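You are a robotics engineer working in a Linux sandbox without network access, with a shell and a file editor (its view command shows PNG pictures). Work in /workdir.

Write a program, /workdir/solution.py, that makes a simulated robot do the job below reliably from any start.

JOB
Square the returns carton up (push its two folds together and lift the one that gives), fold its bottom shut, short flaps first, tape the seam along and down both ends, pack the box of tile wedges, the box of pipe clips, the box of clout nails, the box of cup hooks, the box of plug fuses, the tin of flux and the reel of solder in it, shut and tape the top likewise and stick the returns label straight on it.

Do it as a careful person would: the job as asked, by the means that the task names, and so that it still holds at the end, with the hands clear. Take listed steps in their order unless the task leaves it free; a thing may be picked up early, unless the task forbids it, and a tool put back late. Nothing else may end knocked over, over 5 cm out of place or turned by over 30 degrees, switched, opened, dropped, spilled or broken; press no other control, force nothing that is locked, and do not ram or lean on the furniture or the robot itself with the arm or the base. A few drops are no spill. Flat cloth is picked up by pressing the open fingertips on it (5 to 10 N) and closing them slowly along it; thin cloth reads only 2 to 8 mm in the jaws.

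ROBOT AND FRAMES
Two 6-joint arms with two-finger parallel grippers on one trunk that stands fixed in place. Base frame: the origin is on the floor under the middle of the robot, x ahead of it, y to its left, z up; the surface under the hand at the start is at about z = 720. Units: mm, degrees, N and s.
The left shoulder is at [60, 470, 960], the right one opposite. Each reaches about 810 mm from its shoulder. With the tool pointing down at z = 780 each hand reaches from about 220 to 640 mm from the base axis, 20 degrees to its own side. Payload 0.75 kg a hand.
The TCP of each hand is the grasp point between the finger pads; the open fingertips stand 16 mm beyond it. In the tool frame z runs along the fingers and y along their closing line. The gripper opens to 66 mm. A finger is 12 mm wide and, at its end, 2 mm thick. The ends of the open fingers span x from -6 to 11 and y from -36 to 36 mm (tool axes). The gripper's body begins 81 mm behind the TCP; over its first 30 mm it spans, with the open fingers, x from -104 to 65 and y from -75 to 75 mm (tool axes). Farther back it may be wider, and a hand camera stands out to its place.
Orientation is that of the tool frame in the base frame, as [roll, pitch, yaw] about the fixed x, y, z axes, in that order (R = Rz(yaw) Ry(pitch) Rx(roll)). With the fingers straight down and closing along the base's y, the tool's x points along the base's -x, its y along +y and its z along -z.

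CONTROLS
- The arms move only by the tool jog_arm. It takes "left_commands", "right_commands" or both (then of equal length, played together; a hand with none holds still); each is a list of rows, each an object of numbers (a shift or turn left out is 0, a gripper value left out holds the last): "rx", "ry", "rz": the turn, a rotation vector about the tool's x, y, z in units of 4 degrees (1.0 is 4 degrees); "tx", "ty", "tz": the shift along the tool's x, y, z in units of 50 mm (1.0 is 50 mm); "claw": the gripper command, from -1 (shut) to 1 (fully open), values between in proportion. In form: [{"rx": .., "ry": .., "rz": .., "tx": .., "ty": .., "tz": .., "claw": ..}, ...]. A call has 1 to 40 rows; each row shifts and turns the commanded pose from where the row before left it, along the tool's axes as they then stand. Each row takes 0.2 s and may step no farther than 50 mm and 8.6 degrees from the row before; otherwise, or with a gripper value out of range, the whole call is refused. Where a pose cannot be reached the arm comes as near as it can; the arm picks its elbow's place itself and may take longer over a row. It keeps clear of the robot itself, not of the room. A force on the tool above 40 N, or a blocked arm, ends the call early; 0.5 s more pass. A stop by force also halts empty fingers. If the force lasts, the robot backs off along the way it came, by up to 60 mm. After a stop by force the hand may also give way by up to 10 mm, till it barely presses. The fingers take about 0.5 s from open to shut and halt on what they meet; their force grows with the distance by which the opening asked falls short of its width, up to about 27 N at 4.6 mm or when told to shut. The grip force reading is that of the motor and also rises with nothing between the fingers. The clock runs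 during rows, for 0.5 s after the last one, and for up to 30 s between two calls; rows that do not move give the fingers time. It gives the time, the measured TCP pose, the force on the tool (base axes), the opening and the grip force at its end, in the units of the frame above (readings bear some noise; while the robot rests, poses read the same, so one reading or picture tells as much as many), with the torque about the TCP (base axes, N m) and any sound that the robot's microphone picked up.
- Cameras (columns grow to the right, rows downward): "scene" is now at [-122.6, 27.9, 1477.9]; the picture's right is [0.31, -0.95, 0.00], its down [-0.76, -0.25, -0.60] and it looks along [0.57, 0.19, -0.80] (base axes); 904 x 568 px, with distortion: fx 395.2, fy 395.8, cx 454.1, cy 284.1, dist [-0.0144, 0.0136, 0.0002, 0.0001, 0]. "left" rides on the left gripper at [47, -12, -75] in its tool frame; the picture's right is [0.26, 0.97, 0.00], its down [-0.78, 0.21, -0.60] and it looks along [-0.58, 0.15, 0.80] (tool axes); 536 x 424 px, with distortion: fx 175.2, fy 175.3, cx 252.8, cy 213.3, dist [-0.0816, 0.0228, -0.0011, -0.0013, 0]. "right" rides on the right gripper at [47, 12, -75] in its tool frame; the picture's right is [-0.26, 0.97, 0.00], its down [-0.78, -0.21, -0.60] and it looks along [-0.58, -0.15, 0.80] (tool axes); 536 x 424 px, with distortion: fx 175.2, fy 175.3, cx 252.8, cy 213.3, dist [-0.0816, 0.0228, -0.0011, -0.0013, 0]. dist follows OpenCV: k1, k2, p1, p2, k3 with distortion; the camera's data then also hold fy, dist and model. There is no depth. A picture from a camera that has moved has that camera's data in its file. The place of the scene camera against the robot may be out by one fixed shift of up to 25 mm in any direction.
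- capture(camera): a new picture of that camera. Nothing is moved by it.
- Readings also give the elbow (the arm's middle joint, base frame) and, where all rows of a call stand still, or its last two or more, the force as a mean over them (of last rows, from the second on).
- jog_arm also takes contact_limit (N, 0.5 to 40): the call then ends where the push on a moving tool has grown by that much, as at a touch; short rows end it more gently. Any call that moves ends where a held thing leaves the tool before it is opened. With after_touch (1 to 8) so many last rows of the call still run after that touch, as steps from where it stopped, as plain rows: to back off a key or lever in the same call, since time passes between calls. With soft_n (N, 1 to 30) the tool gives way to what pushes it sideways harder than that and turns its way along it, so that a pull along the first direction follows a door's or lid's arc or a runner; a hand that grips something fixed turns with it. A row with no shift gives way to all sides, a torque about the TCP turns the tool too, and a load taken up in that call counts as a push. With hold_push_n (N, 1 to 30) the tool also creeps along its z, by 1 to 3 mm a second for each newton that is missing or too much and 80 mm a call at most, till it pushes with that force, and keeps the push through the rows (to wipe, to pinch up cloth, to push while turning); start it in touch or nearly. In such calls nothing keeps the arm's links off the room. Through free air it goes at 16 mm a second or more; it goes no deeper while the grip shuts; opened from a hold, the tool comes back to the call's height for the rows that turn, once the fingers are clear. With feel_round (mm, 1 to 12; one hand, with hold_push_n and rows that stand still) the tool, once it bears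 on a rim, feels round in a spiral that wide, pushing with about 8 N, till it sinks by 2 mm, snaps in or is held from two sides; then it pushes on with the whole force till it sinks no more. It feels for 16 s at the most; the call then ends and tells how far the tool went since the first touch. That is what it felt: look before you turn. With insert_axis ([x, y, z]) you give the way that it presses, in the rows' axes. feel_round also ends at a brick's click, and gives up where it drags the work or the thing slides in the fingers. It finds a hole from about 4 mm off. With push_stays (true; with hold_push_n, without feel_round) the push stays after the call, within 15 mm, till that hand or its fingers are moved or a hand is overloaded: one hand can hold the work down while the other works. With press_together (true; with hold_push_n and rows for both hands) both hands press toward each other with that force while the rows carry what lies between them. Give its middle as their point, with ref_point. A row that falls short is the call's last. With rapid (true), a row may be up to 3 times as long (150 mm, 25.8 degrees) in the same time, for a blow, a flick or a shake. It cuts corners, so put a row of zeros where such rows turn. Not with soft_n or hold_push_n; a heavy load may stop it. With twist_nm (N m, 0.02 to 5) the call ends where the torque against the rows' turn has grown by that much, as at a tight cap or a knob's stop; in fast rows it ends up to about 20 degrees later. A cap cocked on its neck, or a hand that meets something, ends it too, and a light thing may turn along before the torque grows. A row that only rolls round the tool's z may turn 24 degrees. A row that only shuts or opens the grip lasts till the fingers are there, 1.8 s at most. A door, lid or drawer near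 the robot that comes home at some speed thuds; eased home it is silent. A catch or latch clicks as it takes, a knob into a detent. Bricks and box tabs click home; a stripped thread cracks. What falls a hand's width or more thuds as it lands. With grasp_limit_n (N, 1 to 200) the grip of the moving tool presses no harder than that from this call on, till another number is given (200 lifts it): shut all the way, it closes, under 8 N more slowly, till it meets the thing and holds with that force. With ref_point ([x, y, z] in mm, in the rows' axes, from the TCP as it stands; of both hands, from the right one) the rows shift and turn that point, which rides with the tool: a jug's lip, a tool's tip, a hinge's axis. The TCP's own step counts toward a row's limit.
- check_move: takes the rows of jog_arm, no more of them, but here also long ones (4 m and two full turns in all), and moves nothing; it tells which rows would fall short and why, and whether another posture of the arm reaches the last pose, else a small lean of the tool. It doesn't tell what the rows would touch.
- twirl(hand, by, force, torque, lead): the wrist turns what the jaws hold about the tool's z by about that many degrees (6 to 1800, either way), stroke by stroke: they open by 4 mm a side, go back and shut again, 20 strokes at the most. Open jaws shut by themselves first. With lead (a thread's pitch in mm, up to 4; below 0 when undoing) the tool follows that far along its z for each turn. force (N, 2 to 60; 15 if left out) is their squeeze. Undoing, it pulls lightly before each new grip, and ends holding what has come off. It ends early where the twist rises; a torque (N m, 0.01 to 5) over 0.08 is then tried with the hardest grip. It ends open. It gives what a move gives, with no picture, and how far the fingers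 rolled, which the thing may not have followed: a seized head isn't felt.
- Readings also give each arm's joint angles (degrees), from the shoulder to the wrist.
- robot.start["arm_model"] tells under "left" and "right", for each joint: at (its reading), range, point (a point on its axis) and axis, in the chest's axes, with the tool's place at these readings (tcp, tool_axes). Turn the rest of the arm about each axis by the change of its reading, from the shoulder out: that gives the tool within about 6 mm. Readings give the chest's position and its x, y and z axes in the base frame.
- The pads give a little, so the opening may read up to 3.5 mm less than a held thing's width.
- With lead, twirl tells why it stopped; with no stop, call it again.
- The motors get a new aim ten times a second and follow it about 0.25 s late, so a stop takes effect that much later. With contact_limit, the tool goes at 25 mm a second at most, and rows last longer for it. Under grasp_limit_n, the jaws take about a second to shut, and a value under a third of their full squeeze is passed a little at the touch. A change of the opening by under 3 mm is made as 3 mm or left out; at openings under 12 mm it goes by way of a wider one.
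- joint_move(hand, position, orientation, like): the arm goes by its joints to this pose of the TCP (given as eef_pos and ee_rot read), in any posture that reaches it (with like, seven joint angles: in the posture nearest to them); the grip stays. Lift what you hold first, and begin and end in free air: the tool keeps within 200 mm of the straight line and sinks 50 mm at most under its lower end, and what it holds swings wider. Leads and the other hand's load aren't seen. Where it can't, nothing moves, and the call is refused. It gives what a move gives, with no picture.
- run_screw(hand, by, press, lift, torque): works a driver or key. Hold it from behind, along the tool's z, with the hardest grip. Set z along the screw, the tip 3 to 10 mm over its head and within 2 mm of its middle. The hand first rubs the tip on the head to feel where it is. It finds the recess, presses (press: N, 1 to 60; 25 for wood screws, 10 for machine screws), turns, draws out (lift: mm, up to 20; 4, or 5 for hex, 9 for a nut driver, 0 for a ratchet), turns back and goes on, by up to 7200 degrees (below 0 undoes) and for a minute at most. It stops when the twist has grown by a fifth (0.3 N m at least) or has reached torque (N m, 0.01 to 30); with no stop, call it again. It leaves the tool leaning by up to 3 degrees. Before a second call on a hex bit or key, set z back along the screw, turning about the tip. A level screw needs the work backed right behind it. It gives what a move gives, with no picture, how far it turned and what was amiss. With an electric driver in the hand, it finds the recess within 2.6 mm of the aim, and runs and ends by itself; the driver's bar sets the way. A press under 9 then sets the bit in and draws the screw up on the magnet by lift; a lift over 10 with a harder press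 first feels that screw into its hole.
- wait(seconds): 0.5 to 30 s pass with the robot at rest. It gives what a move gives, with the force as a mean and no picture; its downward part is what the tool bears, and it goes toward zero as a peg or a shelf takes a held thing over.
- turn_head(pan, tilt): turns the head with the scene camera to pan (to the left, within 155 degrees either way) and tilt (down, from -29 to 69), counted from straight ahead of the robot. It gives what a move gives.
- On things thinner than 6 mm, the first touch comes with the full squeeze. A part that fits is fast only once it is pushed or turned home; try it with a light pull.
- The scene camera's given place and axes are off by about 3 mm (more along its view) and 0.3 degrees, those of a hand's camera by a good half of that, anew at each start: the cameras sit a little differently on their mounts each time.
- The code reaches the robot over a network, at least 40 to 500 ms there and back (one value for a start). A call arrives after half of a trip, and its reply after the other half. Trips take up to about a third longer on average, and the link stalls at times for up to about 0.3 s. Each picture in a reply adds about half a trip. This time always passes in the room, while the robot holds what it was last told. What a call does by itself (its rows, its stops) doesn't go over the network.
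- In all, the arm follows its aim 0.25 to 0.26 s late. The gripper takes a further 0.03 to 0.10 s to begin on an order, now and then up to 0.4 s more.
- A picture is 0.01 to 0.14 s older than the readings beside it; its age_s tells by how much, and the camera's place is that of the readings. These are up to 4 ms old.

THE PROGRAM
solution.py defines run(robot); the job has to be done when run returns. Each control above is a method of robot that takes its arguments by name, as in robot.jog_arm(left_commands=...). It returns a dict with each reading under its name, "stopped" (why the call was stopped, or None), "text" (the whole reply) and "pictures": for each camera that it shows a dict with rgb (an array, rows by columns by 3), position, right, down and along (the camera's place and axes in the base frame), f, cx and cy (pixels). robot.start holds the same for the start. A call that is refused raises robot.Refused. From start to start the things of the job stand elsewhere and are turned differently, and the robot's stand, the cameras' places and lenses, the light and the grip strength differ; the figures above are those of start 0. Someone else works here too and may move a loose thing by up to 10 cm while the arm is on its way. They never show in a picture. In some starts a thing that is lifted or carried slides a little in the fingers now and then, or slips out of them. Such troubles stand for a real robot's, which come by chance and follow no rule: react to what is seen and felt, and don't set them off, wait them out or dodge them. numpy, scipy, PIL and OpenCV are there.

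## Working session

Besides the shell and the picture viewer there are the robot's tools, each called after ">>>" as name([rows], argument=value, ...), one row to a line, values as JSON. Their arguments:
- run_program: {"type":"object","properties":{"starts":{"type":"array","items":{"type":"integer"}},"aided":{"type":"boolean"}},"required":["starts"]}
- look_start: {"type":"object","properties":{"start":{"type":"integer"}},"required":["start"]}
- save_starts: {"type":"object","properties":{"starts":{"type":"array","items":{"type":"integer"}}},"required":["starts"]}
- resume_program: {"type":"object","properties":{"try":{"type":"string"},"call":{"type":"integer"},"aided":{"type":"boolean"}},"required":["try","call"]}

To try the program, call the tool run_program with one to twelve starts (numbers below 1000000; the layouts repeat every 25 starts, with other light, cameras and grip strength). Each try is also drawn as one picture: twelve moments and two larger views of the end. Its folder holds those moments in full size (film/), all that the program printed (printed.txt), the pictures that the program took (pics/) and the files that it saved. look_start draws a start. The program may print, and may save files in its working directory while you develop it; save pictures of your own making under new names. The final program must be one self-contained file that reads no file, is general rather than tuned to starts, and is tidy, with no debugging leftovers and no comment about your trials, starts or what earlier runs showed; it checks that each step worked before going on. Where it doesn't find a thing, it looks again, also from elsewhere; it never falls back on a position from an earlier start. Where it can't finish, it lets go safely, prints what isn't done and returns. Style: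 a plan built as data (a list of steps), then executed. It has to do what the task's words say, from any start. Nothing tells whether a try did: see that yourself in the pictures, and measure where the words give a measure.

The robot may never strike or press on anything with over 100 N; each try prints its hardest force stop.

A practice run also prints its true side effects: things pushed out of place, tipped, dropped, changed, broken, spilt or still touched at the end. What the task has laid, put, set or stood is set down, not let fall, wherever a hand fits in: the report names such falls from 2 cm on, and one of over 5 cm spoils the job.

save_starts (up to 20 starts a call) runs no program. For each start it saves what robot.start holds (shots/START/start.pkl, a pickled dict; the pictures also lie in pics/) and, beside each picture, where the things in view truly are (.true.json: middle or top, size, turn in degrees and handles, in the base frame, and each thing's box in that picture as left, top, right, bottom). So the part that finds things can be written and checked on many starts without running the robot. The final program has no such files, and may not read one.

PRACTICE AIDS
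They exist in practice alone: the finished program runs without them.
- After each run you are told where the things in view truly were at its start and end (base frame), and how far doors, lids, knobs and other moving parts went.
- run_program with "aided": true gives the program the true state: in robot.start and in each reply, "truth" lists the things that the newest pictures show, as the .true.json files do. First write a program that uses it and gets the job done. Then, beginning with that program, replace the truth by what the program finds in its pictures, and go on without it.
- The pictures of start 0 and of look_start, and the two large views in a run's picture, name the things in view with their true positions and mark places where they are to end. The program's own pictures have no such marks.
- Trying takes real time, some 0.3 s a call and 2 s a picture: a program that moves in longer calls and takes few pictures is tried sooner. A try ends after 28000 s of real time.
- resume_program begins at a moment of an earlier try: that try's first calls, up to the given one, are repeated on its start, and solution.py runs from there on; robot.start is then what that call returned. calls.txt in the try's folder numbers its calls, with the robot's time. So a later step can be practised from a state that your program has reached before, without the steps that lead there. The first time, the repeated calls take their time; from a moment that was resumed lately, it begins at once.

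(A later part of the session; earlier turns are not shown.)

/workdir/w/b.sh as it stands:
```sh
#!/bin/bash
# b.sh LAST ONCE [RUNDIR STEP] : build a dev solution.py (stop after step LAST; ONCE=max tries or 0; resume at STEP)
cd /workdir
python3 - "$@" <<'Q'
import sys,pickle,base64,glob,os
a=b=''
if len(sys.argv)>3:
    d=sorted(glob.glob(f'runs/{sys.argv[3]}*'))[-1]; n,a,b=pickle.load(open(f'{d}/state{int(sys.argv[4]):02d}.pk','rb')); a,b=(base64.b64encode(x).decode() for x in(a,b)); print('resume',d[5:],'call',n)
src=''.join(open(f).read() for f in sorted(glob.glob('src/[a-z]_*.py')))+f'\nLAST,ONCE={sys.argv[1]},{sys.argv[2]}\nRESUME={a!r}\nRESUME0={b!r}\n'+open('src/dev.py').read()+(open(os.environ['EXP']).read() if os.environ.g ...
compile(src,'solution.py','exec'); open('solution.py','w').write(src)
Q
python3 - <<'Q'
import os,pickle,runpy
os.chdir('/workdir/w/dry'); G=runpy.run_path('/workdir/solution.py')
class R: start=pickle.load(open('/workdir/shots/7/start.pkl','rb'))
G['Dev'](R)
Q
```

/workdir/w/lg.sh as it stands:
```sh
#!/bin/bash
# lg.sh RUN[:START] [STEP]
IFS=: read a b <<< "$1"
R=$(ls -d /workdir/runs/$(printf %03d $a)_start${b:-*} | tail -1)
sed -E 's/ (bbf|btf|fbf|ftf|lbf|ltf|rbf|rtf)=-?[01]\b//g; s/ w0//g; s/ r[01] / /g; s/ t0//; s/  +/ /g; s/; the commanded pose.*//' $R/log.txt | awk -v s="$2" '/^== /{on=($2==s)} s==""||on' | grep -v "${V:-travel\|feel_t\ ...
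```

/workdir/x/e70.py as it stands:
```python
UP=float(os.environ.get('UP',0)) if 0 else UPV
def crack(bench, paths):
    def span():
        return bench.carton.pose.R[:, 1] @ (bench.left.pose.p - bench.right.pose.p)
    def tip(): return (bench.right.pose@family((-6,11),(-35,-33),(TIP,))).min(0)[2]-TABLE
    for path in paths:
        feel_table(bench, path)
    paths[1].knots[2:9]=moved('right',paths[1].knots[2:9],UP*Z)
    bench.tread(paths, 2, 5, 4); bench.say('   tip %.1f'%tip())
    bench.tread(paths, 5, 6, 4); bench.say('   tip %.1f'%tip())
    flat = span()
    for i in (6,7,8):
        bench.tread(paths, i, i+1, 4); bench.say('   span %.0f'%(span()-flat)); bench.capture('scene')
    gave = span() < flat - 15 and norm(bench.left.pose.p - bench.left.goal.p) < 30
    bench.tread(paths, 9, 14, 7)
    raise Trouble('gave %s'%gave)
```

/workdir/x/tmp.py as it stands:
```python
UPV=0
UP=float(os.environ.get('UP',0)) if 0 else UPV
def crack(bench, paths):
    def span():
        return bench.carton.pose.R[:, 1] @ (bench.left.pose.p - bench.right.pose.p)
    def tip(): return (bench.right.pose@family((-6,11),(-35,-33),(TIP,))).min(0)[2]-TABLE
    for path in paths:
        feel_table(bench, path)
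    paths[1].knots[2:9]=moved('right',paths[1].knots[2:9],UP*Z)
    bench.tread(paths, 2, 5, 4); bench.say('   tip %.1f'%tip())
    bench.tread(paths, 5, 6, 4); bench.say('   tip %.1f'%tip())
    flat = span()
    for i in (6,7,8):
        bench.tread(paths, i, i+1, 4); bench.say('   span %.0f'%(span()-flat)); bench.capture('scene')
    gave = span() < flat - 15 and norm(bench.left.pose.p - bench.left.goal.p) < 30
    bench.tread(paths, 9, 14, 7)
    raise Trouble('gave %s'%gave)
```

View /workdir/w/m.jpg

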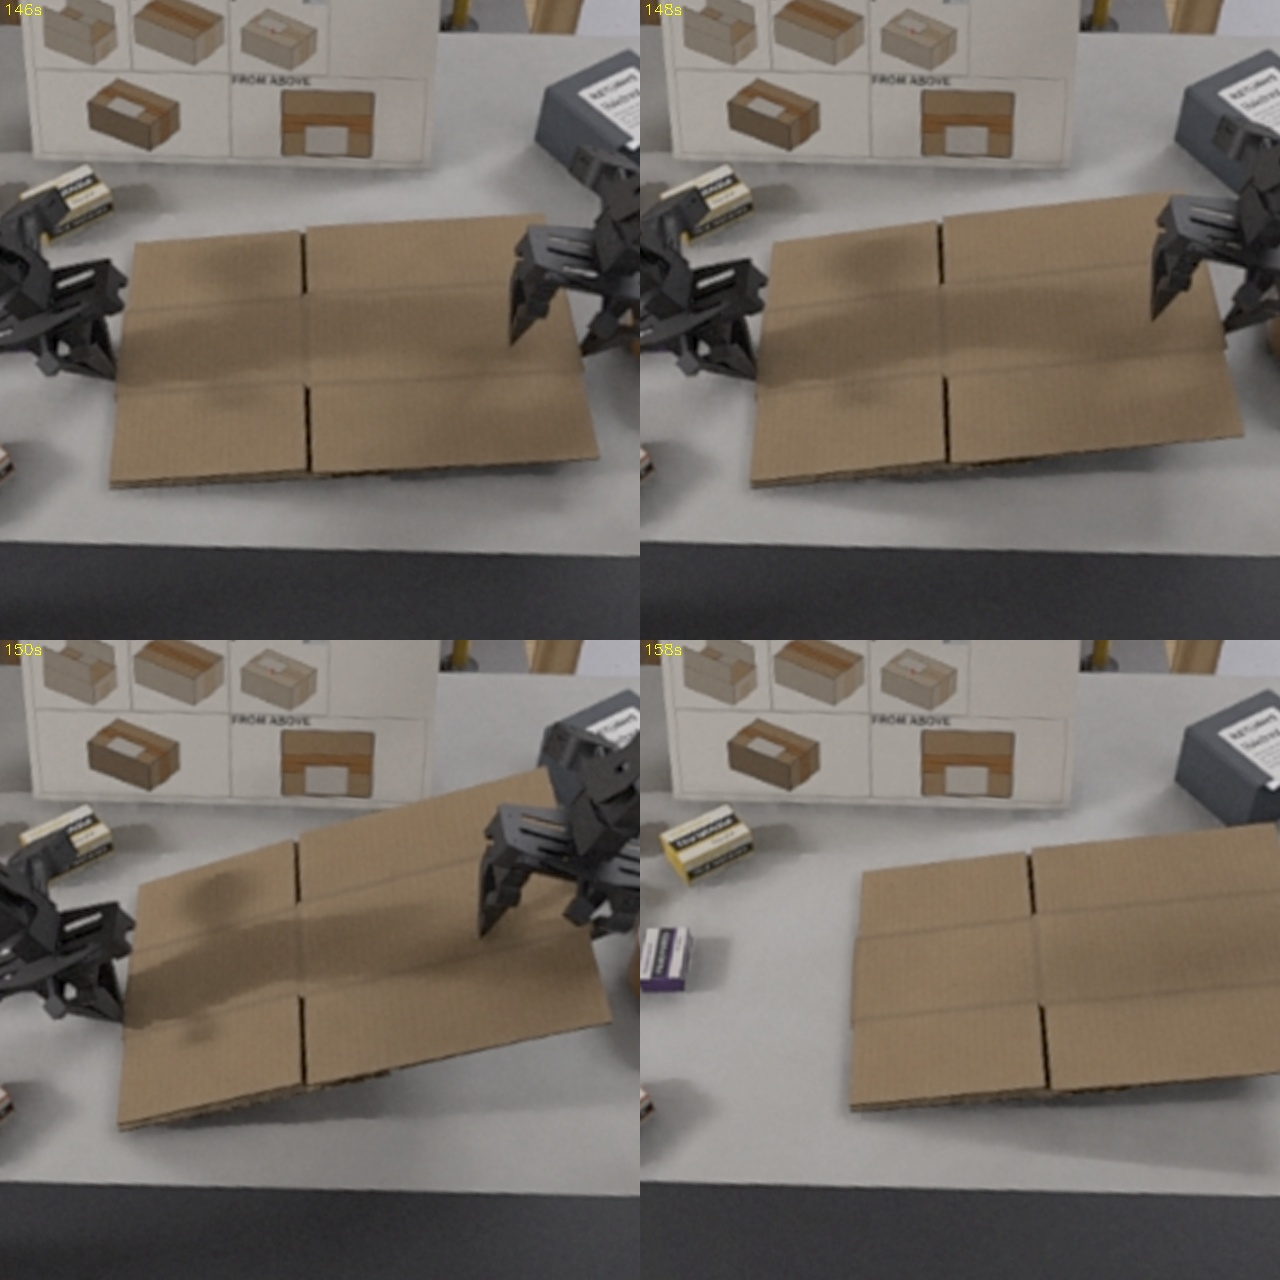

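```bash
cd /workdir; sed -i 's/; bench.capture(.scene.)$//' x/e70.py; (echo "UPV=2"; cat x/e70.py) > x/tmp.py; EXP=x/tmp.py w/b.sh 3 1 116_start279 3
```

```text
resume 116_start279 call 129
```

>>> resume_program(try="116_start279", call=129)

```text
start 279: the program ran to its end; ended at 435 s after 24 calls; force stops 0; side effects: none; picture: runs/118_start279/film.png
truly, at the start (base frame, mm): returns carton middle [417.0, 23.0, 722.0], turned -87.0 degrees; box of tile wedges middle [434.0, 237.0, 738.0], turned 15.0 degrees; returns carton inside top [372.0, 20.0, 808.0], turned -87.0 degrees; box of pipe clips middle [242.0, 204.0, 737.0], turned -85.0 degrees; box of clout nails middle [574.0, 207.0, 736.0], turned -58.0 degrees; box of cup hooks middle [289.0, 372.0, 734.0], turned -17.0 degrees; box of plug fuses middle [609.0, 60.0, 731.0], turned 175.0 degrees; tin of flux middle [596.0, 373.0, 737.0], turned -129.0 degrees; reel of solder middle [403.0, 365.0, 734.0], turned 169.0 degrees; returns label middle [677.0, -321.0, 795.0], turned -55.0 degrees; returns carton front bottom flap middle [323.0, 18.0, 722.0], turned to 0.0 degrees (shut 90.0, open 0.0); returns carton left bottom flap middle [325.0, 53.0, 729.0], turned to 0.0 degrees (shut 90.0, open 0.0); returns carton back bottom flap middle [332.0, -152.0, 732.0], turned to 0.0 degrees (shut 90.0, open 0.0); returns carton left wall middle [415.0, 58.0, 729.0], turned to 2.0 degrees (shut 90.0, open 0.0); returns carton back wall middle [426.0, -147.0, 732.0], turned to 178.0 degrees (shut 90.0, open 0.0); returns carton left top flap middle [505.0, 63.0, 729.0], turned to 0.0 degrees (shut 90.0, open 0.0)
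truly, at the end (base frame, mm): returns carton middle [422.0, 62.0, 722.0], turned -87.0 degrees; box of tile wedges middle [584.0, 257.0, 738.0], turned -53.0 degrees; returns carton inside top [377.0, 60.0, 808.0], turned -87.0 degrees; box of pipe clips middle [496.0, 368.0, 737.0], turned -14.0 degrees; box of clout nails middle [278.0, 291.0, 736.0], turned -40.0 degrees; box of cup hooks middle [289.0, 372.0, 734.0], turned -17.0 degrees; box of plug fuses middle [445.0, 274.0, 731.0], turned 4.0 degrees; tin of flux middle [596.0, 373.0, 737.0], turned -129.0 degrees; reel of solder middle [403.0, 365.0, 734.0], turned 169.0 degrees; returns label middle [677.0, -321.0, 795.0], turned -55.0 degrees; red tape gun middle [417.0, -361.0, 749.0], turned 27.0 degrees
truly, parts that move: returns carton front bottom flap turns from 90 (shut) to 0 (open) degrees: 0 at the start, 0 to 0.1 on the way, 0.1 at the end; returns carton left bottom flap turns from 90 (shut) to 0 (open) degrees: 0 at the start, 0 to 0 on the way, 0 at the end; returns carton back bottom flap turns from 90 (shut) to 0 (open) degrees: 0 at the start, 0 to 0 on the way, 0 at the end; returns carton left wall turns from 90 (shut) to 0 (open) degrees: 2 at the start, 2 to 33.9 on the way, 2.7 at the end; returns carton back wall turns from 90 (shut) to 0 (open) degrees: 178 at the start, 146.1 to 178 on the way, 177.3 at the end; returns carton left top flap turns from 90 (shut) to 0 (open) degrees: 0 at the start, 0 to 0 on the way, 0 at the end; returns carton front top flap turns from 90 (shut) to 0 (open) degrees: 0.1 at the start, 0 to 0.1 on the way, 0 at the end; returns carton right wall turns from 90 (shut) to 0 (open) degrees: 2 at the start, 2 to 33.9 on the way, 2.7 at the end
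square the carton up: gave True
FAILED at 3
```

```bash
cd /workdir; V=travel W=200 w/lg.sh 118 3 | grep  "crack\|tip\|span\|felt\|!!"; (echo "UPV=6"; cat x/e70.py) > x/tmp.py; EXP=x/tmp.py w/b.sh 3 1 116_start279 3
```

```text
 felt left [0.4 0.2 2.1]
 felt right [-0.4 -0.2 -1.2]
143 crack L 387,191,735 e 1,1,-2 F -2,2,2 R 402,-205,755 e -1,-1,-1 F -3,-2,1 w66
 tip 6.9
144 crack L 388,188,735 e 2,-2,0 F -4,19,5 R 402,-203,756 e -1,1,0 r2 F -2,-19,2 w66
 tip 7.2
145 crack L 388,188,735 e 2,-2,0 F -4,20,7 R 404,-201,774 e -2,1,0 F -2,-19,2 w66
 span -2
146 crack L 388,187,736 e 2,-2,0 F -4,19,4 R 406,-194,806 e 1,2,3 F 0,-16,0 w66
 span -9
147 crack L 389,187,736 e 3,-3,1 F -4,20,6 R 406,-176,846 e 1,6,11 F 0,-15,4 w66
 span -28
148 crack L 389,188,736 e 3,-2,-1 F 1,0,-1 R 404,-212,759 e 0,-1,0 F 0,1,2 w66
!! square the carton up: gave True
!! FAILED at 3
resume 116_start279 call 129
```

>>> resume_program(try="116_start279", call=129)

```text
start 279: the program ran to its end; ended at 436 s after 24 calls; force stops 0; side effects: none; picture: runs/119_start279/film.png
truly, at the start (base frame, mm): returns carton middle [417.0, 23.0, 722.0], turned -87.0 degrees; box of tile wedges middle [434.0, 237.0, 738.0], turned 15.0 degrees; returns carton inside top [372.0, 20.0, 808.0], turned -87.0 degrees; box of pipe clips middle [242.0, 204.0, 737.0], turned -85.0 degrees; box of clout nails middle [574.0, 207.0, 736.0], turned -58.0 degrees; box of cup hooks middle [289.0, 372.0, 734.0], turned -17.0 degrees; box of plug fuses middle [609.0, 60.0, 731.0], turned 175.0 degrees; tin of flux middle [596.0, 373.0, 737.0], turned -129.0 degrees; reel of solder middle [403.0, 365.0, 734.0], turned 169.0 degrees; returns label middle [677.0, -321.0, 795.0],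 turned -55.0 degrees; returns carton front bottom flap middle [323.0, 18.0, 722.0], turned to 0.0 degrees (shut 90.0, open 0.0); returns carton left bottom flap middle [325.0, 53.0, 729.0], turned to 0.0 degrees (shut 90.0, open 0.0); returns carton back bottom flap middle [332.0, -152.0, 732.0], turned to 0.0 degrees (shut 90.0, open 0.0); returns carton left wall middle [415.0, 58.0, 729.0], turned to 2.0 degrees (shut 90.0, open 0.0); returns carton back wall middle [426.0, -147.0, 732.0], turned to 178.0 degrees (shut 90.0, open 0.0); returns carton left top flap middle [505.0, 63.0, 729.0], turned to 0.0 degrees (shut 90.0, open 0.0)
truly, at the end (base frame, mm): returns carton middle [421.0, 62.0, 722.0], turned -87.0 degrees; box of tile wedges middle [584.0, 257.0, 738.0], turned -53.0 degrees; returns carton inside top [377.0, 60.0, 808.0], turned -87.0 degrees; box of pipe clips middle [496.0, 368.0, 737.0], turned -14.0 degrees; box of clout nails middle [278.0, 291.0, 736.0], turned -40.0 degrees; box of cup hooks middle [289.0, 372.0, 734.0], turned -17.0 degrees; box of plug fuses middle [445.0, 274.0, 731.0], turned 4.0 degrees; tin of flux middle [596.0, 373.0, 737.0], turned -129.0 degrees; reel of solder middle [403.0, 365.0, 734.0], turned 169.0 degrees; returns label middle [677.0, -321.0, 795.0], turned -55.0 degrees; red tape gun middle [417.0, -361.0, 749.0], turned 27.0 degrees
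truly, parts that move: returns carton front bottom flap turns from 90 (shut) to 0 (open) degrees: 0 at the start, 0 to 0.1 on the way, 0.1 at the end; returns carton left bottom flap turns from 90 (shut) to 0 (open) degrees: 0 at the start, 0 to 0 on the way, 0 at the end; returns carton back bottom flap turns from 90 (shut) to 0 (open) degrees: 0 at the start, 0 to 0 on the way, 0 at the end; returns carton left wall turns from 90 (shut) to 0 (open) degrees: 2 at the start, 2 to 35.3 on the way, 3.1 at the end; returns carton back wall turns from 90 (shut) to 0 (open) degrees: 178 at the start, 144.8 to 178 on the way, 176.9 at the end; returns carton left top flap turns from 90 (shut) to 0 (open) degrees: 0 at the start, 0 to 0 on the way, 0 at the end; returns carton front top flap turns from 90 (shut) to 0 (open) degrees: 0.1 at the start, 0 to 0.1 on the way, 0 at the end; returns carton right wall turns from 90 (shut) to 0 (open) degrees: 2 at the start, 2 to 35.2 on the way, 3.1 at the end
square the carton up: gave True
FAILED at 3
```

```bash
cd /workdir; V=travel W=200 w/lg.sh 119 3 | grep  "crack\|tip\|span\|felt\|!!"
```

```text
 felt left [0.4 0.2 1.9]
 felt right [-0.4 -0.2 -1.3]
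143 crack L 386,191,736 e 1,1,-1 F -3,1,3 R 400,-206,759 e -3,-2,-1 F -3,-2,1 w66
 tip 10.9
144 crack L 388,188,735 e 2,-2,0 F -4,18,6 R 401,-204,759 e -3,0,-1 r2 F -2,-18,3 w66
 tip 11.1
145 crack L 388,188,735 e 2,-2,0 F -3,20,7 R 404,-201,779 e -2,1,1 F -2,-20,3 w66
 span -3
146 crack L 387,187,735 e 2,-2,0 F -3,18,5 R 406,-194,810 e 0,3,4 F 0,-15,1 w66
 span -11
147 crack L 388,187,735 e 2,-3,0 F -4,18,7 R 405,-174,850 e 0,8,11 r2 F 0,-13,4 w66
 span -30
148 crack L 389,188,735 e 3,-2,-1 F 2,-1,-1 R 404,-212,758 e 0,-2,0 F 0,0,2 w66
!! square the carton up: gave True
!! FAILED at 3
```

```bash
cd /workdir; (echo "UPV=8.5"; cat x/e70.py) > x/tmp.py; EXP=x/tmp.py w/b.sh 3 1 116_start279 3
```

```text
resume 116_start279 call 129
```

>>> resume_program(try="116_start279", call=129)

```text
start 279: the program ran to its end; ended at 437 s after 24 calls; force stops 0; side effects: none; picture: runs/120_start279/film.png
truly, at the start (base frame, mm): returns carton middle [417.0, 23.0, 722.0], turned -87.0 degrees; box of tile wedges middle [434.0, 237.0, 738.0], turned 15.0 degrees; returns carton inside top [372.0, 20.0, 808.0], turned -87.0 degrees; box of pipe clips middle [242.0, 204.0, 737.0], turned -85.0 degrees; box of clout nails middle [574.0, 207.0, 736.0], turned -58.0 degrees; box of cup hooks middle [289.0, 372.0, 734.0], turned -17.0 degrees; box of plug fuses middle [609.0, 60.0, 731.0], turned 175.0 degrees; tin of flux middle [596.0, 373.0, 737.0], turned -129.0 degrees; reel of solder middle [403.0, 365.0, 734.0], turned 169.0 degrees; returns label middle [677.0, -321.0, 795.0], turned -55.0 degrees; returns carton front bottom flap middle [323.0, 18.0, 722.0], turned to 0.0 degrees (shut 90.0, open 0.0); returns carton left bottom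 flap middle [325.0, 53.0, 729.0], turned to 0.0 degrees (shut 90.0, open 0.0); returns carton back bottom flap middle [332.0, -152.0, 732.0], turned to 0.0 degrees (shut 90.0, open 0.0); returns carton left wall middle [415.0, 58.0, 729.0], turned to 2.0 degrees (shut 90.0, open 0.0); returns carton back wall middle [426.0, -147.0, 732.0], turned to 178.0 degrees (shut 90.0, open 0.0); returns carton left top flap middle [505.0, 63.0, 729.0], turned to 0.0 degrees (shut 90.0, open 0.0)
truly, at the end (base frame, mm): returns carton middle [417.0, 38.0, 722.0], turned -83.0 degrees; box of tile wedges middle [584.0, 257.0, 738.0], turned -53.0 degrees; returns carton inside top [373.0, 32.0, 808.0], turned -83.0 degrees; box of pipe clips middle [496.0, 368.0, 737.0], turned -14.0 degrees; box of clout nails middle [278.0, 291.0, 736.0], turned -40.0 degrees; box of cup hooks middle [289.0, 372.0, 734.0], turned -17.0 degrees; box of plug fuses middle [445.0, 274.0, 731.0], turned 4.0 degrees; tin of flux middle [596.0, 373.0, 737.0], turned -129.0 degrees; reel of solder middle [403.0, 365.0, 734.0], turned 169.0 degrees; returns label middle [677.0, -321.0, 795.0], turned -55.0 degrees; red tape gun middle [417.0, -361.0, 749.0], turned 27.0 degrees; returns carton right bottom flap middle [352.0, -177.0, 725.0], turned to 0.1 degrees (shut 90.0, open 0.0)
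truly, parts that move: returns carton front bottom flap turns from 90 (shut) to 0 (open) degrees: 0 at the start, 0 to 0.1 on the way, 0.1 at the end; returns carton left bottom flap turns from 90 (shut) to 0 (open) degrees: 0 at the start, 0 to 0 on the way, 0 at the end; returns carton back bottom flap turns from 90 (shut) to 0 (open) degrees: 0 at the start, 0 to 0 on the way, 0 at the end; returns carton left wall turns from 90 (shut) to 0 (open) degrees: 2 at the start, 2 to 2 on the way, 2 at the end; returns carton back wall turns from 90 (shut) to 0 (open) degrees: 178 at the start, 178 to 178 on the way, 178 at the end; returns carton left top flap turns from 90 (shut) to 0 (open) degrees: 0 at the start, 0 to 0 on the way, 0 at the end; returns carton front top flap turns from 90 (shut) to 0 (open) degrees: 0.1 at the start, 0 to 0.1 on the way, 0 at the end; returns carton right wall turns from 90 (shut) to 0 (open) degrees: 2 at the start, 2 to 2 on the way, 2 at the end
square the carton up: gave False
FAILED at 3
```

```bash
cd /workdir; V=travel W=200 w/lg.sh 120 3 | grep  "crack\|tip\|span\|felt\|!!"
```

```text
 felt left [0.4 0.2 2.1]
 felt right [-0.4 -0.2 -1.9]
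143 crack L 387,191,735 e 1,1,-1 F -3,2,2 R 401,-207,762 e -3,-2,0 F -3,-2,1 w66
 tip 13.6
144 crack L 370,160,739 e -15,-30,4 r4 F -1,2,1 R 383,-171,768 e -20,34,5 r5 F -3,-2,0 w66
 tip 19.0
145 crack L 371,159,740 e -15,-30,5 r4 F -1,1,2 R 385,-167,787 e -21,36,7 r4 F -4,-2,1 w66
 span -4
146 crack L 371,159,740 e -15,-30,5 r4 F -1,2,1 R 385,-161,816 e -20,35,7 r4 F 0,0,-3 w66
 span -10
147 crack L 371,160,739 e -15,-30,4 r4 F 0,2,1 R 381,-146,849 e -24,36,7 r4 F 0,0,-3 w66
 span -25
148 crack L 385,182,735 e -1,-8,-1 F 2,-3,0 R 404,-213,759 e 1,-2,1 F 0,1,2 w66
!! square the carton up: gave False
!! FAILED at 3
```

```bash
cd /workdir; wc -l src/*.py; cat w/b.sh
```

```text
   208 src/a_geom.py
   264 src/b_motion.py
   198 src/c_sight.py
   279 src/d_space.py
   100 src/dev.py
    58 src/e_carton.py
    85 src/f_looks.py
   206 src/g_eyes.py
   285 src/h_bench.py
   351 src/i_wares.py
   280 src/j_tube.py
   270 src/k_flaps.py
   237 src/l_tape.py
   110 src/m_label.py
    97 src/z_plan.py
  3028 total
#!/bin/bash
# b.sh LAST ONCE [RUNDIR STEP] : build a dev solution.py (stop after step LAST; ONCE=max tries or 0; resume at STEP)
cd /workdir
python3 - "$@" <<'Q'
import sys,pickle,base64,glob,os
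a=b=''
if len(sys.argv)>3:
    d=sorted(glob.glob(f'runs/{sys.argv[3]}*'))[-1]; n,a,b=pickle.load(open(f'{d}/state{int(sys.argv[4]):02d}.pk','rb')); a,b=(base64.b64encode(x).decode() for x in(a,b)); print('resume',d[5:],'call',n)
src=''.join(open(f).read() for f in sorted(glob.glob('src/[a-z]_*.py')))+f'\nLAST,ONCE={sys.argv[1]},{sys.argv[2]}\nRESUME={a!r}\nRESUME0={b!r}\n'+open('src/dev.py').read()+(open(os.environ['EXP']).read() if os.environ.get('EXP') else '')
compile(src,'solution.py','exec'); open('solution.py','w').write(src)
Q
python3 - <<'Q'
import os,pickle,runpy
os.chdir('/workdir/w/dry'); G=runpy.run_path('/workdir/solution.py')
class R: start=pickle.load(open('/workdir/shots/7/start.pkl','rb'))
G['Dev'](R)
Q
```

```bash
cd /workdir; cat src/j_tube.py
```

```text
# ---------------------------------------------------------------- squaring the carton and standing it up

VEE, FLAT, OVERBENT, NEARER = 20, 8, 133, -25
PINCH = vec(-107, 0, 87)
UNDER_SLAB = block(WORLD, (-300, -700, TABLE), (175, 700, 830))


def stop_station(pose, blocks, angle, force=0, gap=0, up=0):
    """The shut left fingertips as a stop at the left fold, and later low on the wall that rises from it."""
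    c, s = cos_sin(angle)
    rise, tilt = np.interp(angle, (40, 50, 92), (-3, 16, 28)), np.interp(angle, (12, 40, 50, 92), (28, 7, 7, 46))
    point = vec(NEARER, 122 - max(rise, 0) * c + 4 * s, 4 + rise * s if angle > 40 else 1 if force else 2.5)
    pitches, rolls = family((-10, 0, 10, 20), (0, 180)).T
    R = np.array([pose.R @ rot_x(-tilt) @ rot_y(-pitch) @ DOWN @ rot_z(roll) for pitch, roll in zip(pitches, rolls)])
    push = pose.R @ vec(0, -force, np.interp(angle, (8, 15, 30, 40, 50, 60, 80), (-3, -3, -3, 0, 2, -1, 0)) * (force > 0))
    return Station(tips_at(pose @ (point + (0, gap, up)), R), SHUT, push, blocks, (), np.abs(pitches) / 30)


def outer_finger(pose, blocks, angle, y, z, push):
    """The open right jaws, leaning over the carton, with the outer finger's tip at a place beside the right fold."""
    pitches = np.arange(-10, 31, 5)
    R = np.array([pose.R @ rot_x(VEE) @ rot_y(-pitch) @ DOWN for pitch in pitches])
    return Station(tips_at(pose @ (NEARER, y, z) + OPEN / 2 * R[..., 1], R), OPEN, pose.R @ push, blocks, (),
                   np.abs(pitches - min(angle, 90) / 6) / 25)


def poke_station(pose, blocks, angle, force=0, gap=0, up=0):
    """The outer finger's tip on the edge of the right fold, level with its crease, where a push opens it best."""
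    c, s = cos_sin(angle)
    return outer_finger(pose, blocks, 0, -120 - 170 * c - 2 * s - gap, 2 + 170 * s + up, force * Y)


def vee_station(pose, blocks, angle, force=0, down=0, gap=0, up=0):
    """The jaws astride the right fold: the outer finger behind it, the other's tip on top."""
    c, s = cos_sin(angle)
    lap = OPEN * cos_sin(VEE)[1]
    y = -120 - 170 * c - 3.5 * s + lap * min(c / s, math.tan(math.radians(VEE + 5))) * min(1, angle / 15)
    return outer_finger(pose, blocks, angle, y - gap, 11 + 170 * s - lap + up, vec(0, force, -down))


def squaring_paths(bench, tube, blocks):
    """Both hands push the folds together and the right one lifts its fold. It then goes on alone, well past square.

    A flat carton is first opened a little by the fingertips and let down again, so that its creases have given."""
    stop, poke, vee = (partial(station, tube.pose, blocks) for station in (stop_station, poke_station, vee_station))
    start = np.clip(tube.angle, FLAT, 92)
    left_lever = NEARER - tube.pose.local(SHOULDER['left'])[0]
    right_lever = (tube.pose @ (NEARER, -290, 0) - SHOULDER['right'])[0]
    squeeze = min(20, 8300 / left_lever, 6400 / right_lever)
    if start > FLAT:
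        pairs = [(stop(start, 0, gap, up), vee(start, 0, 0, gap, up)) for gap, up in ((10, 60), (9, 12), (9, 4))]
    else:
        pairs = [(stop(2, 0, gap, up), poke(2, 0, gap, up - 6)) for gap, up in ((10, 60), (9, 12), (9, 3))]
        pairs += [(stop(2, force, gap), poke(angle, force, gap)) for angle, force, gap in
                  ((2, 0, 9), (2, 0, 0), (2, squeeze, 0), (8, squeeze, 0), (18, squeeze, 0), (30, squeeze, 0),
                   (20, 6, 0), (FLAT, 4, 0), (FLAT, 0, 0))]
        pairs += [(stop(2), poke(FLAT, 0, 12)), (stop(2), vee(FLAT, 0, 0, 14))]
    pairs.append((stop(start), vee(start)))
    for angle in [a for a in (12, 15, 20, 25, 30, 35, 40, 45, 50, 55, 60, 70, 80, 86) if a > start] + [92]:
        force, down = np.interp(angle, (12, 20, 30, 40, 60), (10, 16, 15, 7, 4)), np.interp(angle, (50, 80, 92), (1, 3, 8))
        pairs.append((stop(angle, force * (angle < 85)), vee(angle, force, down)))
    pairs += [(stop(92, 0, gap, up), pairs[-1][1]) for gap, up in ((25, 30), (70, 90), (120, 150))]
    left, right = map(list, zip(*pairs))
    right += [vee(angle, 2, 7) for angle in (100, 110, 120, 127, OVERBENT)]
    right += [vee(angle, 1, 4) for angle in (127, 120, 110, 100, 90)]
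    right += [vee(90, 0, 0, gap, up) for gap, up in ((0, 5), (40, 25), (80, 60))]
    return bench.plan_both(left, right, turn=11)


def feel_table(bench, path):
    """Lowers a hand till it sinks no more, and corrects the arm's height and its path by where that is."""
    arm = bench.arms[path.side]
    heights = [math.inf, arm.pose.p[2]]
    while len(heights) < 10:
        bench.move(**{path.side: arm.goal.shifted(-2.5 * Z)})
        heights.append(arm.pose.p[2])
        if arm.force[2] > 11 or heights[-1] > max(heights[-3] - 1.2, arm.goal.p[2] + 3):
            break
    half = arm.width / 2 + 2
    error = np.clip((arm.pose @ family((-6, 11), (-half, half), (TIP,)))[:, 2].min() - TABLE, -6, 6)
    arm.base[2] -= error
    path.knots[:] = moved(path.side, path.knots, error * Z)


def crack(bench, paths):
    """Opens the flat carton a little and lets it down. Where it gives, the hands come nearer to each other."""
    def span():
        return bench.carton.pose.R[:, 1] @ (bench.left.pose.p - bench.right.pose.p)

    for path in paths:
        feel_table(bench, path)
    bench.tread(paths, 2, 6, 4)
    flat = span()
    bench.tread(paths, 6, 9, 4)
    gave = span() < flat - 15 and norm(bench.left.pose.p - bench.left.goal.p) < 30
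    bench.tread(paths, 9, 14, 7)
    if not gave:
        raise Trouble('the folds have not given')


def sight_tube(bench):
    """Finds the lying carton's pose and angle. Once it has opened, it takes a picture from its side to tell them apart."""
    tube, views = bench.carton, [bench.look()]
    while True:
        seen = max((fit(tube_parts, views, tube.pose.shifted(y * Y), (angle,), size=130)
                    for angle, y in family((2, 35, 65, 92), (0, -40, 40))), key=lambda f: (abs(f.shape[0]) < OVERBENT, f.weight))
        tube.pose, tube.angle = seen.pose, abs(seen.shape[0])
        if tube.angle <= FLAT or len(views) > 1:
            return
        views.append(bench.peek('left', tube.pose @ (0, 150, 60), tube.pose.R[:, 1]))


def square(bench):
    sight_tube(bench)
    if bench.carton.angle <= FLAT:
        lay_out(bench)
    bench.review()
    left, right = paths = with_room(bench, lambda blocks: squaring_paths(bench, bench.carton, blocks))
    bench.reach_for(*paths)
    bench.tread(paths, 1, 3, 8)
    if bench.carton.angle <= FLAT:
        crack(bench, paths)
    bench.tread(paths, 14 if bench.carton.angle <= FLAT else 3, len(left.knots) - 3, 8, 3)
    if bench.left.pose.p[2] < bench.left.goal.p[2] - 8:
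        bench.move(8, left=bench.left.pose.shifted(bench.carton.pose.R @ (0, 25, 0)))
    bench.tread([left], -3, None, 14)
    if bench.right.pose.p[2] < bench.right.goal.p[2] - 4 and bench.right.force[2] < 3:
        raise Trouble('the right hand has lost the fold')
    bench.tread([right], len(left.knots), -8, 10)
    bench.call('wait', seconds=10)
    bench.tread([right], -8, None, 10)
    bench.carton.angle = 92


def check_square(bench):
    sight_tube(bench)
    if abs(bench.carton.angle - 90) > 7:
        raise Trouble('the carton is not square')


def standing_path(bench, tube, blocks):
    """The right hand pinches the top wall's near flap, turns that end up and sets the carton on its site.

    Returns that path and the room that the carton takes on it."""
    shear = -85 * cos_sin(tube.angle)[0]
    site = work_sites(bench)[0].shifted(-9 * X)
    start, turn = tube.pose @ (0, shear, 0), wrap(yaw_of(site) - 270 - yaw_of(tube.pose))
    drawn = max(start[0], 375), start[1]
    ways = family((340, 370, 400), (-200, -160, -120), (0.3, 0.45, 0.6), (0, 18))
    ways[:, 0] += site.p[0] - 380
    pinch = tips_at(np.tile(PINCH + shear * Y, (len(ways), 1)),
                    np.array([rot_z(skew) @ frame(rot_y(3.4) @ X, x=-Y) for skew in ways[:, 3]]))

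    def hanging(f, lift):
        pitch = np.interp(f, (0, 0.55), (11.6, 90))
        c, s = cos_sin(pitch)
        return stack([Pose(vec(*(np.interp(f, (0, 0.1, 0.55, 1), at) for at in zip(start, drawn, (x, y), site.p)),
                               TABLE + HALF_TUBE * s + 88 * c + lift),
                           tube.pose.R @ rot_z(np.interp(f, (first, 1), (0, turn))) @ rot_y(pitch)) for x, y, first, _ in ways])

    cartons = [hanging(f, np.interp(f, (0, 0.1, 0.45, 0.6), (3, 10, 15, 28))) for f in np.linspace(0, 1, 15)]
    walls = family(np.linspace(-1, 1, 8), np.linspace(-1, 1, 8), (-1, 1)) * (HALF_TUBE, HALF_LENGTH, 88)
    swept = np.array([c.p[:, None] + walls @ c.R.swapaxes(1, 2) for c in cartons[1:]]).swapaxes(0, 1).reshape(len(ways), -1, 3)
    gap = gap_to_blocks(Balls(swept, np.full(swept.shape[1], 4.0)), [*blocks, SLAB])
    cost = np.where(gap > 0, 2 * np.maximum(0, 1 - gap / 20) + ways[:, 3] / 20, np.inf)
    lying = Pose(np.tile(start + 88 * Z, (len(ways), 1)), np.tile(tube.pose.R, (len(ways), 1, 1)))
    reach = [lying @ tips_at(pinch.ahead(TIP).p + d, rot_y(11.6) @ pinch.R) for d in ((-62, 0, 40), (-58, 0, 8), (0, 0, -2))]
    stations = [Station(poses, OPEN, NO_PUSH, blocks, (), cost) for poses in reach]
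    stations += [Station(poses @ pinch, SHUT, NO_PUSH, blocks) for poses in cartons + [hanging(1, 12)]]
    stations += [Station(hanging(1, 0) @ pinch, SHUT, -2 * Z, blocks), Station(hanging(1, 70) @ pinch, 30, NO_PUSH, blocks)]
    path = bench.plan('right', stations)
    low = swept[path.picks[0]][swept[path.picks[0], :, 2] < TABLE + 50]
    return path, Balls(low * (1, 1, 0) + (TABLE + 18) * Z, np.full(len(low), 22.0))


def stand(bench):
    if isinstance(bench.carton, Carton):
        return keep_site(bench, 0)
    bench.review()
    make_room(bench, standing_path(bench, bench.carton, bench.fixtures())[1])
    path, _ = standing_path(bench, bench.carton, bench.things())
    bench.reach_for(path)
    bench.tread([path], 1, 3, 10)
    bench.grip(right=SHUT)
    bench.tread([path], 3, -3, 14, 4)
    bench.tread([path], -3, -1, 6)
    bench.grip(right=30)
    bench.carton = Carton(work_sites(bench)[0], BOTTOM_UP)
    bench.tread([path], -1, None, 15)


def opening_room(bench, pose, spare):
    """The room that the carton and the hands need to square it at a pose and stand it up; None if that cannot be done."""
    fixtures, hulls = bench.fixtures(), [Tube(pose, angle).hull() for angle in (2, OVERBENT)]
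    room = joined(*(ground(hull, 4 + spare) for hull in hulls))
    if gap_to_blocks(room, fixtures + [UNDER_SLAB]) < 0:
        return None
    try:
        paths = squaring_paths(bench, Tube(pose, 2), fixtures)
        if min(path.room for path in paths) < spare / 2:
            return None
        path, swept = standing_path(bench, Tube(pose, 92), fixtures)
    except OutOfReach:
        return None
    if max(p.cost for p in (*paths, path)) > 2.2 - spare / 20:
        return None
    flat, leaning = ground(hulls[0], 10), ground(block(pose, (-HALF_TUBE, 0, 0), (HALF_TUBE, 160, 0)), 10)
    return joined(flat, leaning, swept, room_of(bench, *paths, path))


def opening_place(bench):
    """The nearest pose at which the flat carton can be opened, and the room that it takes on its way and there."""
    now = bench.carton.pose
    room = opening_room(bench, now, 0)
    if room:
        return now, room
    yaw = yaw_of(now)
    moves = family(range(-60, 121, 15), range(-90, 121, 15), (0, -yaw / 2, -yaw))
    for x, y, turn in sorted(moves, key=lambda move: norm(move * (1, 1, 2))):
        pose = Pose(now.p + (x, y, 0), rot_z(yaw + turn))
        lane = joined(*(ground(Tube(now.toward(pose, f), 2).hull(), 4) for f in (0.35, 0.7)))
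        room = gap_to_blocks(lane, bench.fixtures()) > 0 and opening_room(bench, pose, 12)
        if room:
            return pose, joined(room, lane)
    raise Trouble('there is no room to open the carton')


def clear_table(bench):
    """Moves the wares away that lie where the carton is to be worked on, or that no hand could take from beside it."""
    bench.review()
    bottom, packing, _ = work_sites(bench)
    bodies = [ground(Carton(bottom.toward(packing, f), UPRIGHT).body(), 25) for f in (0, 0.5, 1)]
    gun = [ground(box, 45) for box in bench.gun.blocks()]
    bench.reserved = joined(*bodies, *gun)
    blocks = bench.fixtures() + [block(packing, (-134, -99, 0), (134, 99, UPRIGHT + FLAP))]

    def can_take(ware, blocks):
        return any(bench.rate(side, table_stations(side, ware, ware.pose, blocks)).min() < 3 for side in SIDES)

    shut_in = [ware for ware in bench.loose() if not can_take(ware, blocks) and can_take(ware, bench.fixtures())]
    make_room(bench, joined(opening_place(bench)[1], *bodies), shut_in)


def check_cleared(bench):
    bench.review()
    if any(lies_in(ground(Carton(site, UPRIGHT).body(), 5), ware) for site in work_sites(bench)[:2] for ware in bench.loose()):
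        raise Trouble('a ware still lies where the carton is to stand')


def lay_out(bench):
    """Draws the flat carton, with both hands pressed on it, to where it can be opened."""
    bench.review()
    pose, room = opening_place(bench)
    now = bench.carton.pose
    if pose is now:
        return
    make_room(bench, room)
    now = bench.carton.pose
    leans = family(range(-20, 31, 10), range(-30, 31, 10), (0, 90, 180, 270))
    R = np.array([rot_y(-pitch) @ rot_x(tilt) @ DOWN @ rot_z(roll) for pitch, tilt, roll in leans])

    def stations(spot, blocks):
        pull = 3 * unit(pose @ spot - now @ spot)
        way = [(0, 50, NO_PUSH), (0, 12, NO_PUSH), (0, 2, -6 * Z), *((f, 2, pull - 6 * Z) for f in (0.1, 0.4, 0.7, 1)),
               (1, 12, NO_PUSH), (1, 50, NO_PUSH)]
        return [Station(tips_at(now.toward(pose, f) @ spot + up * Z, R), SHUT, push, blocks, (),
                        np.abs(leans[:, :2]).sum(1) / 60) for f, up, push in way]

    paths = with_room(bench, lambda blocks: bench.plan_both(stations(vec(-10, 70, 8), blocks), stations(vec(-10, -210, 11), blocks)))
    bench.reach_for(*paths)
    bench.tread(paths, 1, None, 7)
    bench.carton.pose = pose


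def check_laid_out(bench):
    bench.review()
    if not opening_room(bench, bench.carton.pose, 0):
        raise Trouble('the flat carton does not lie where it can be opened')
```

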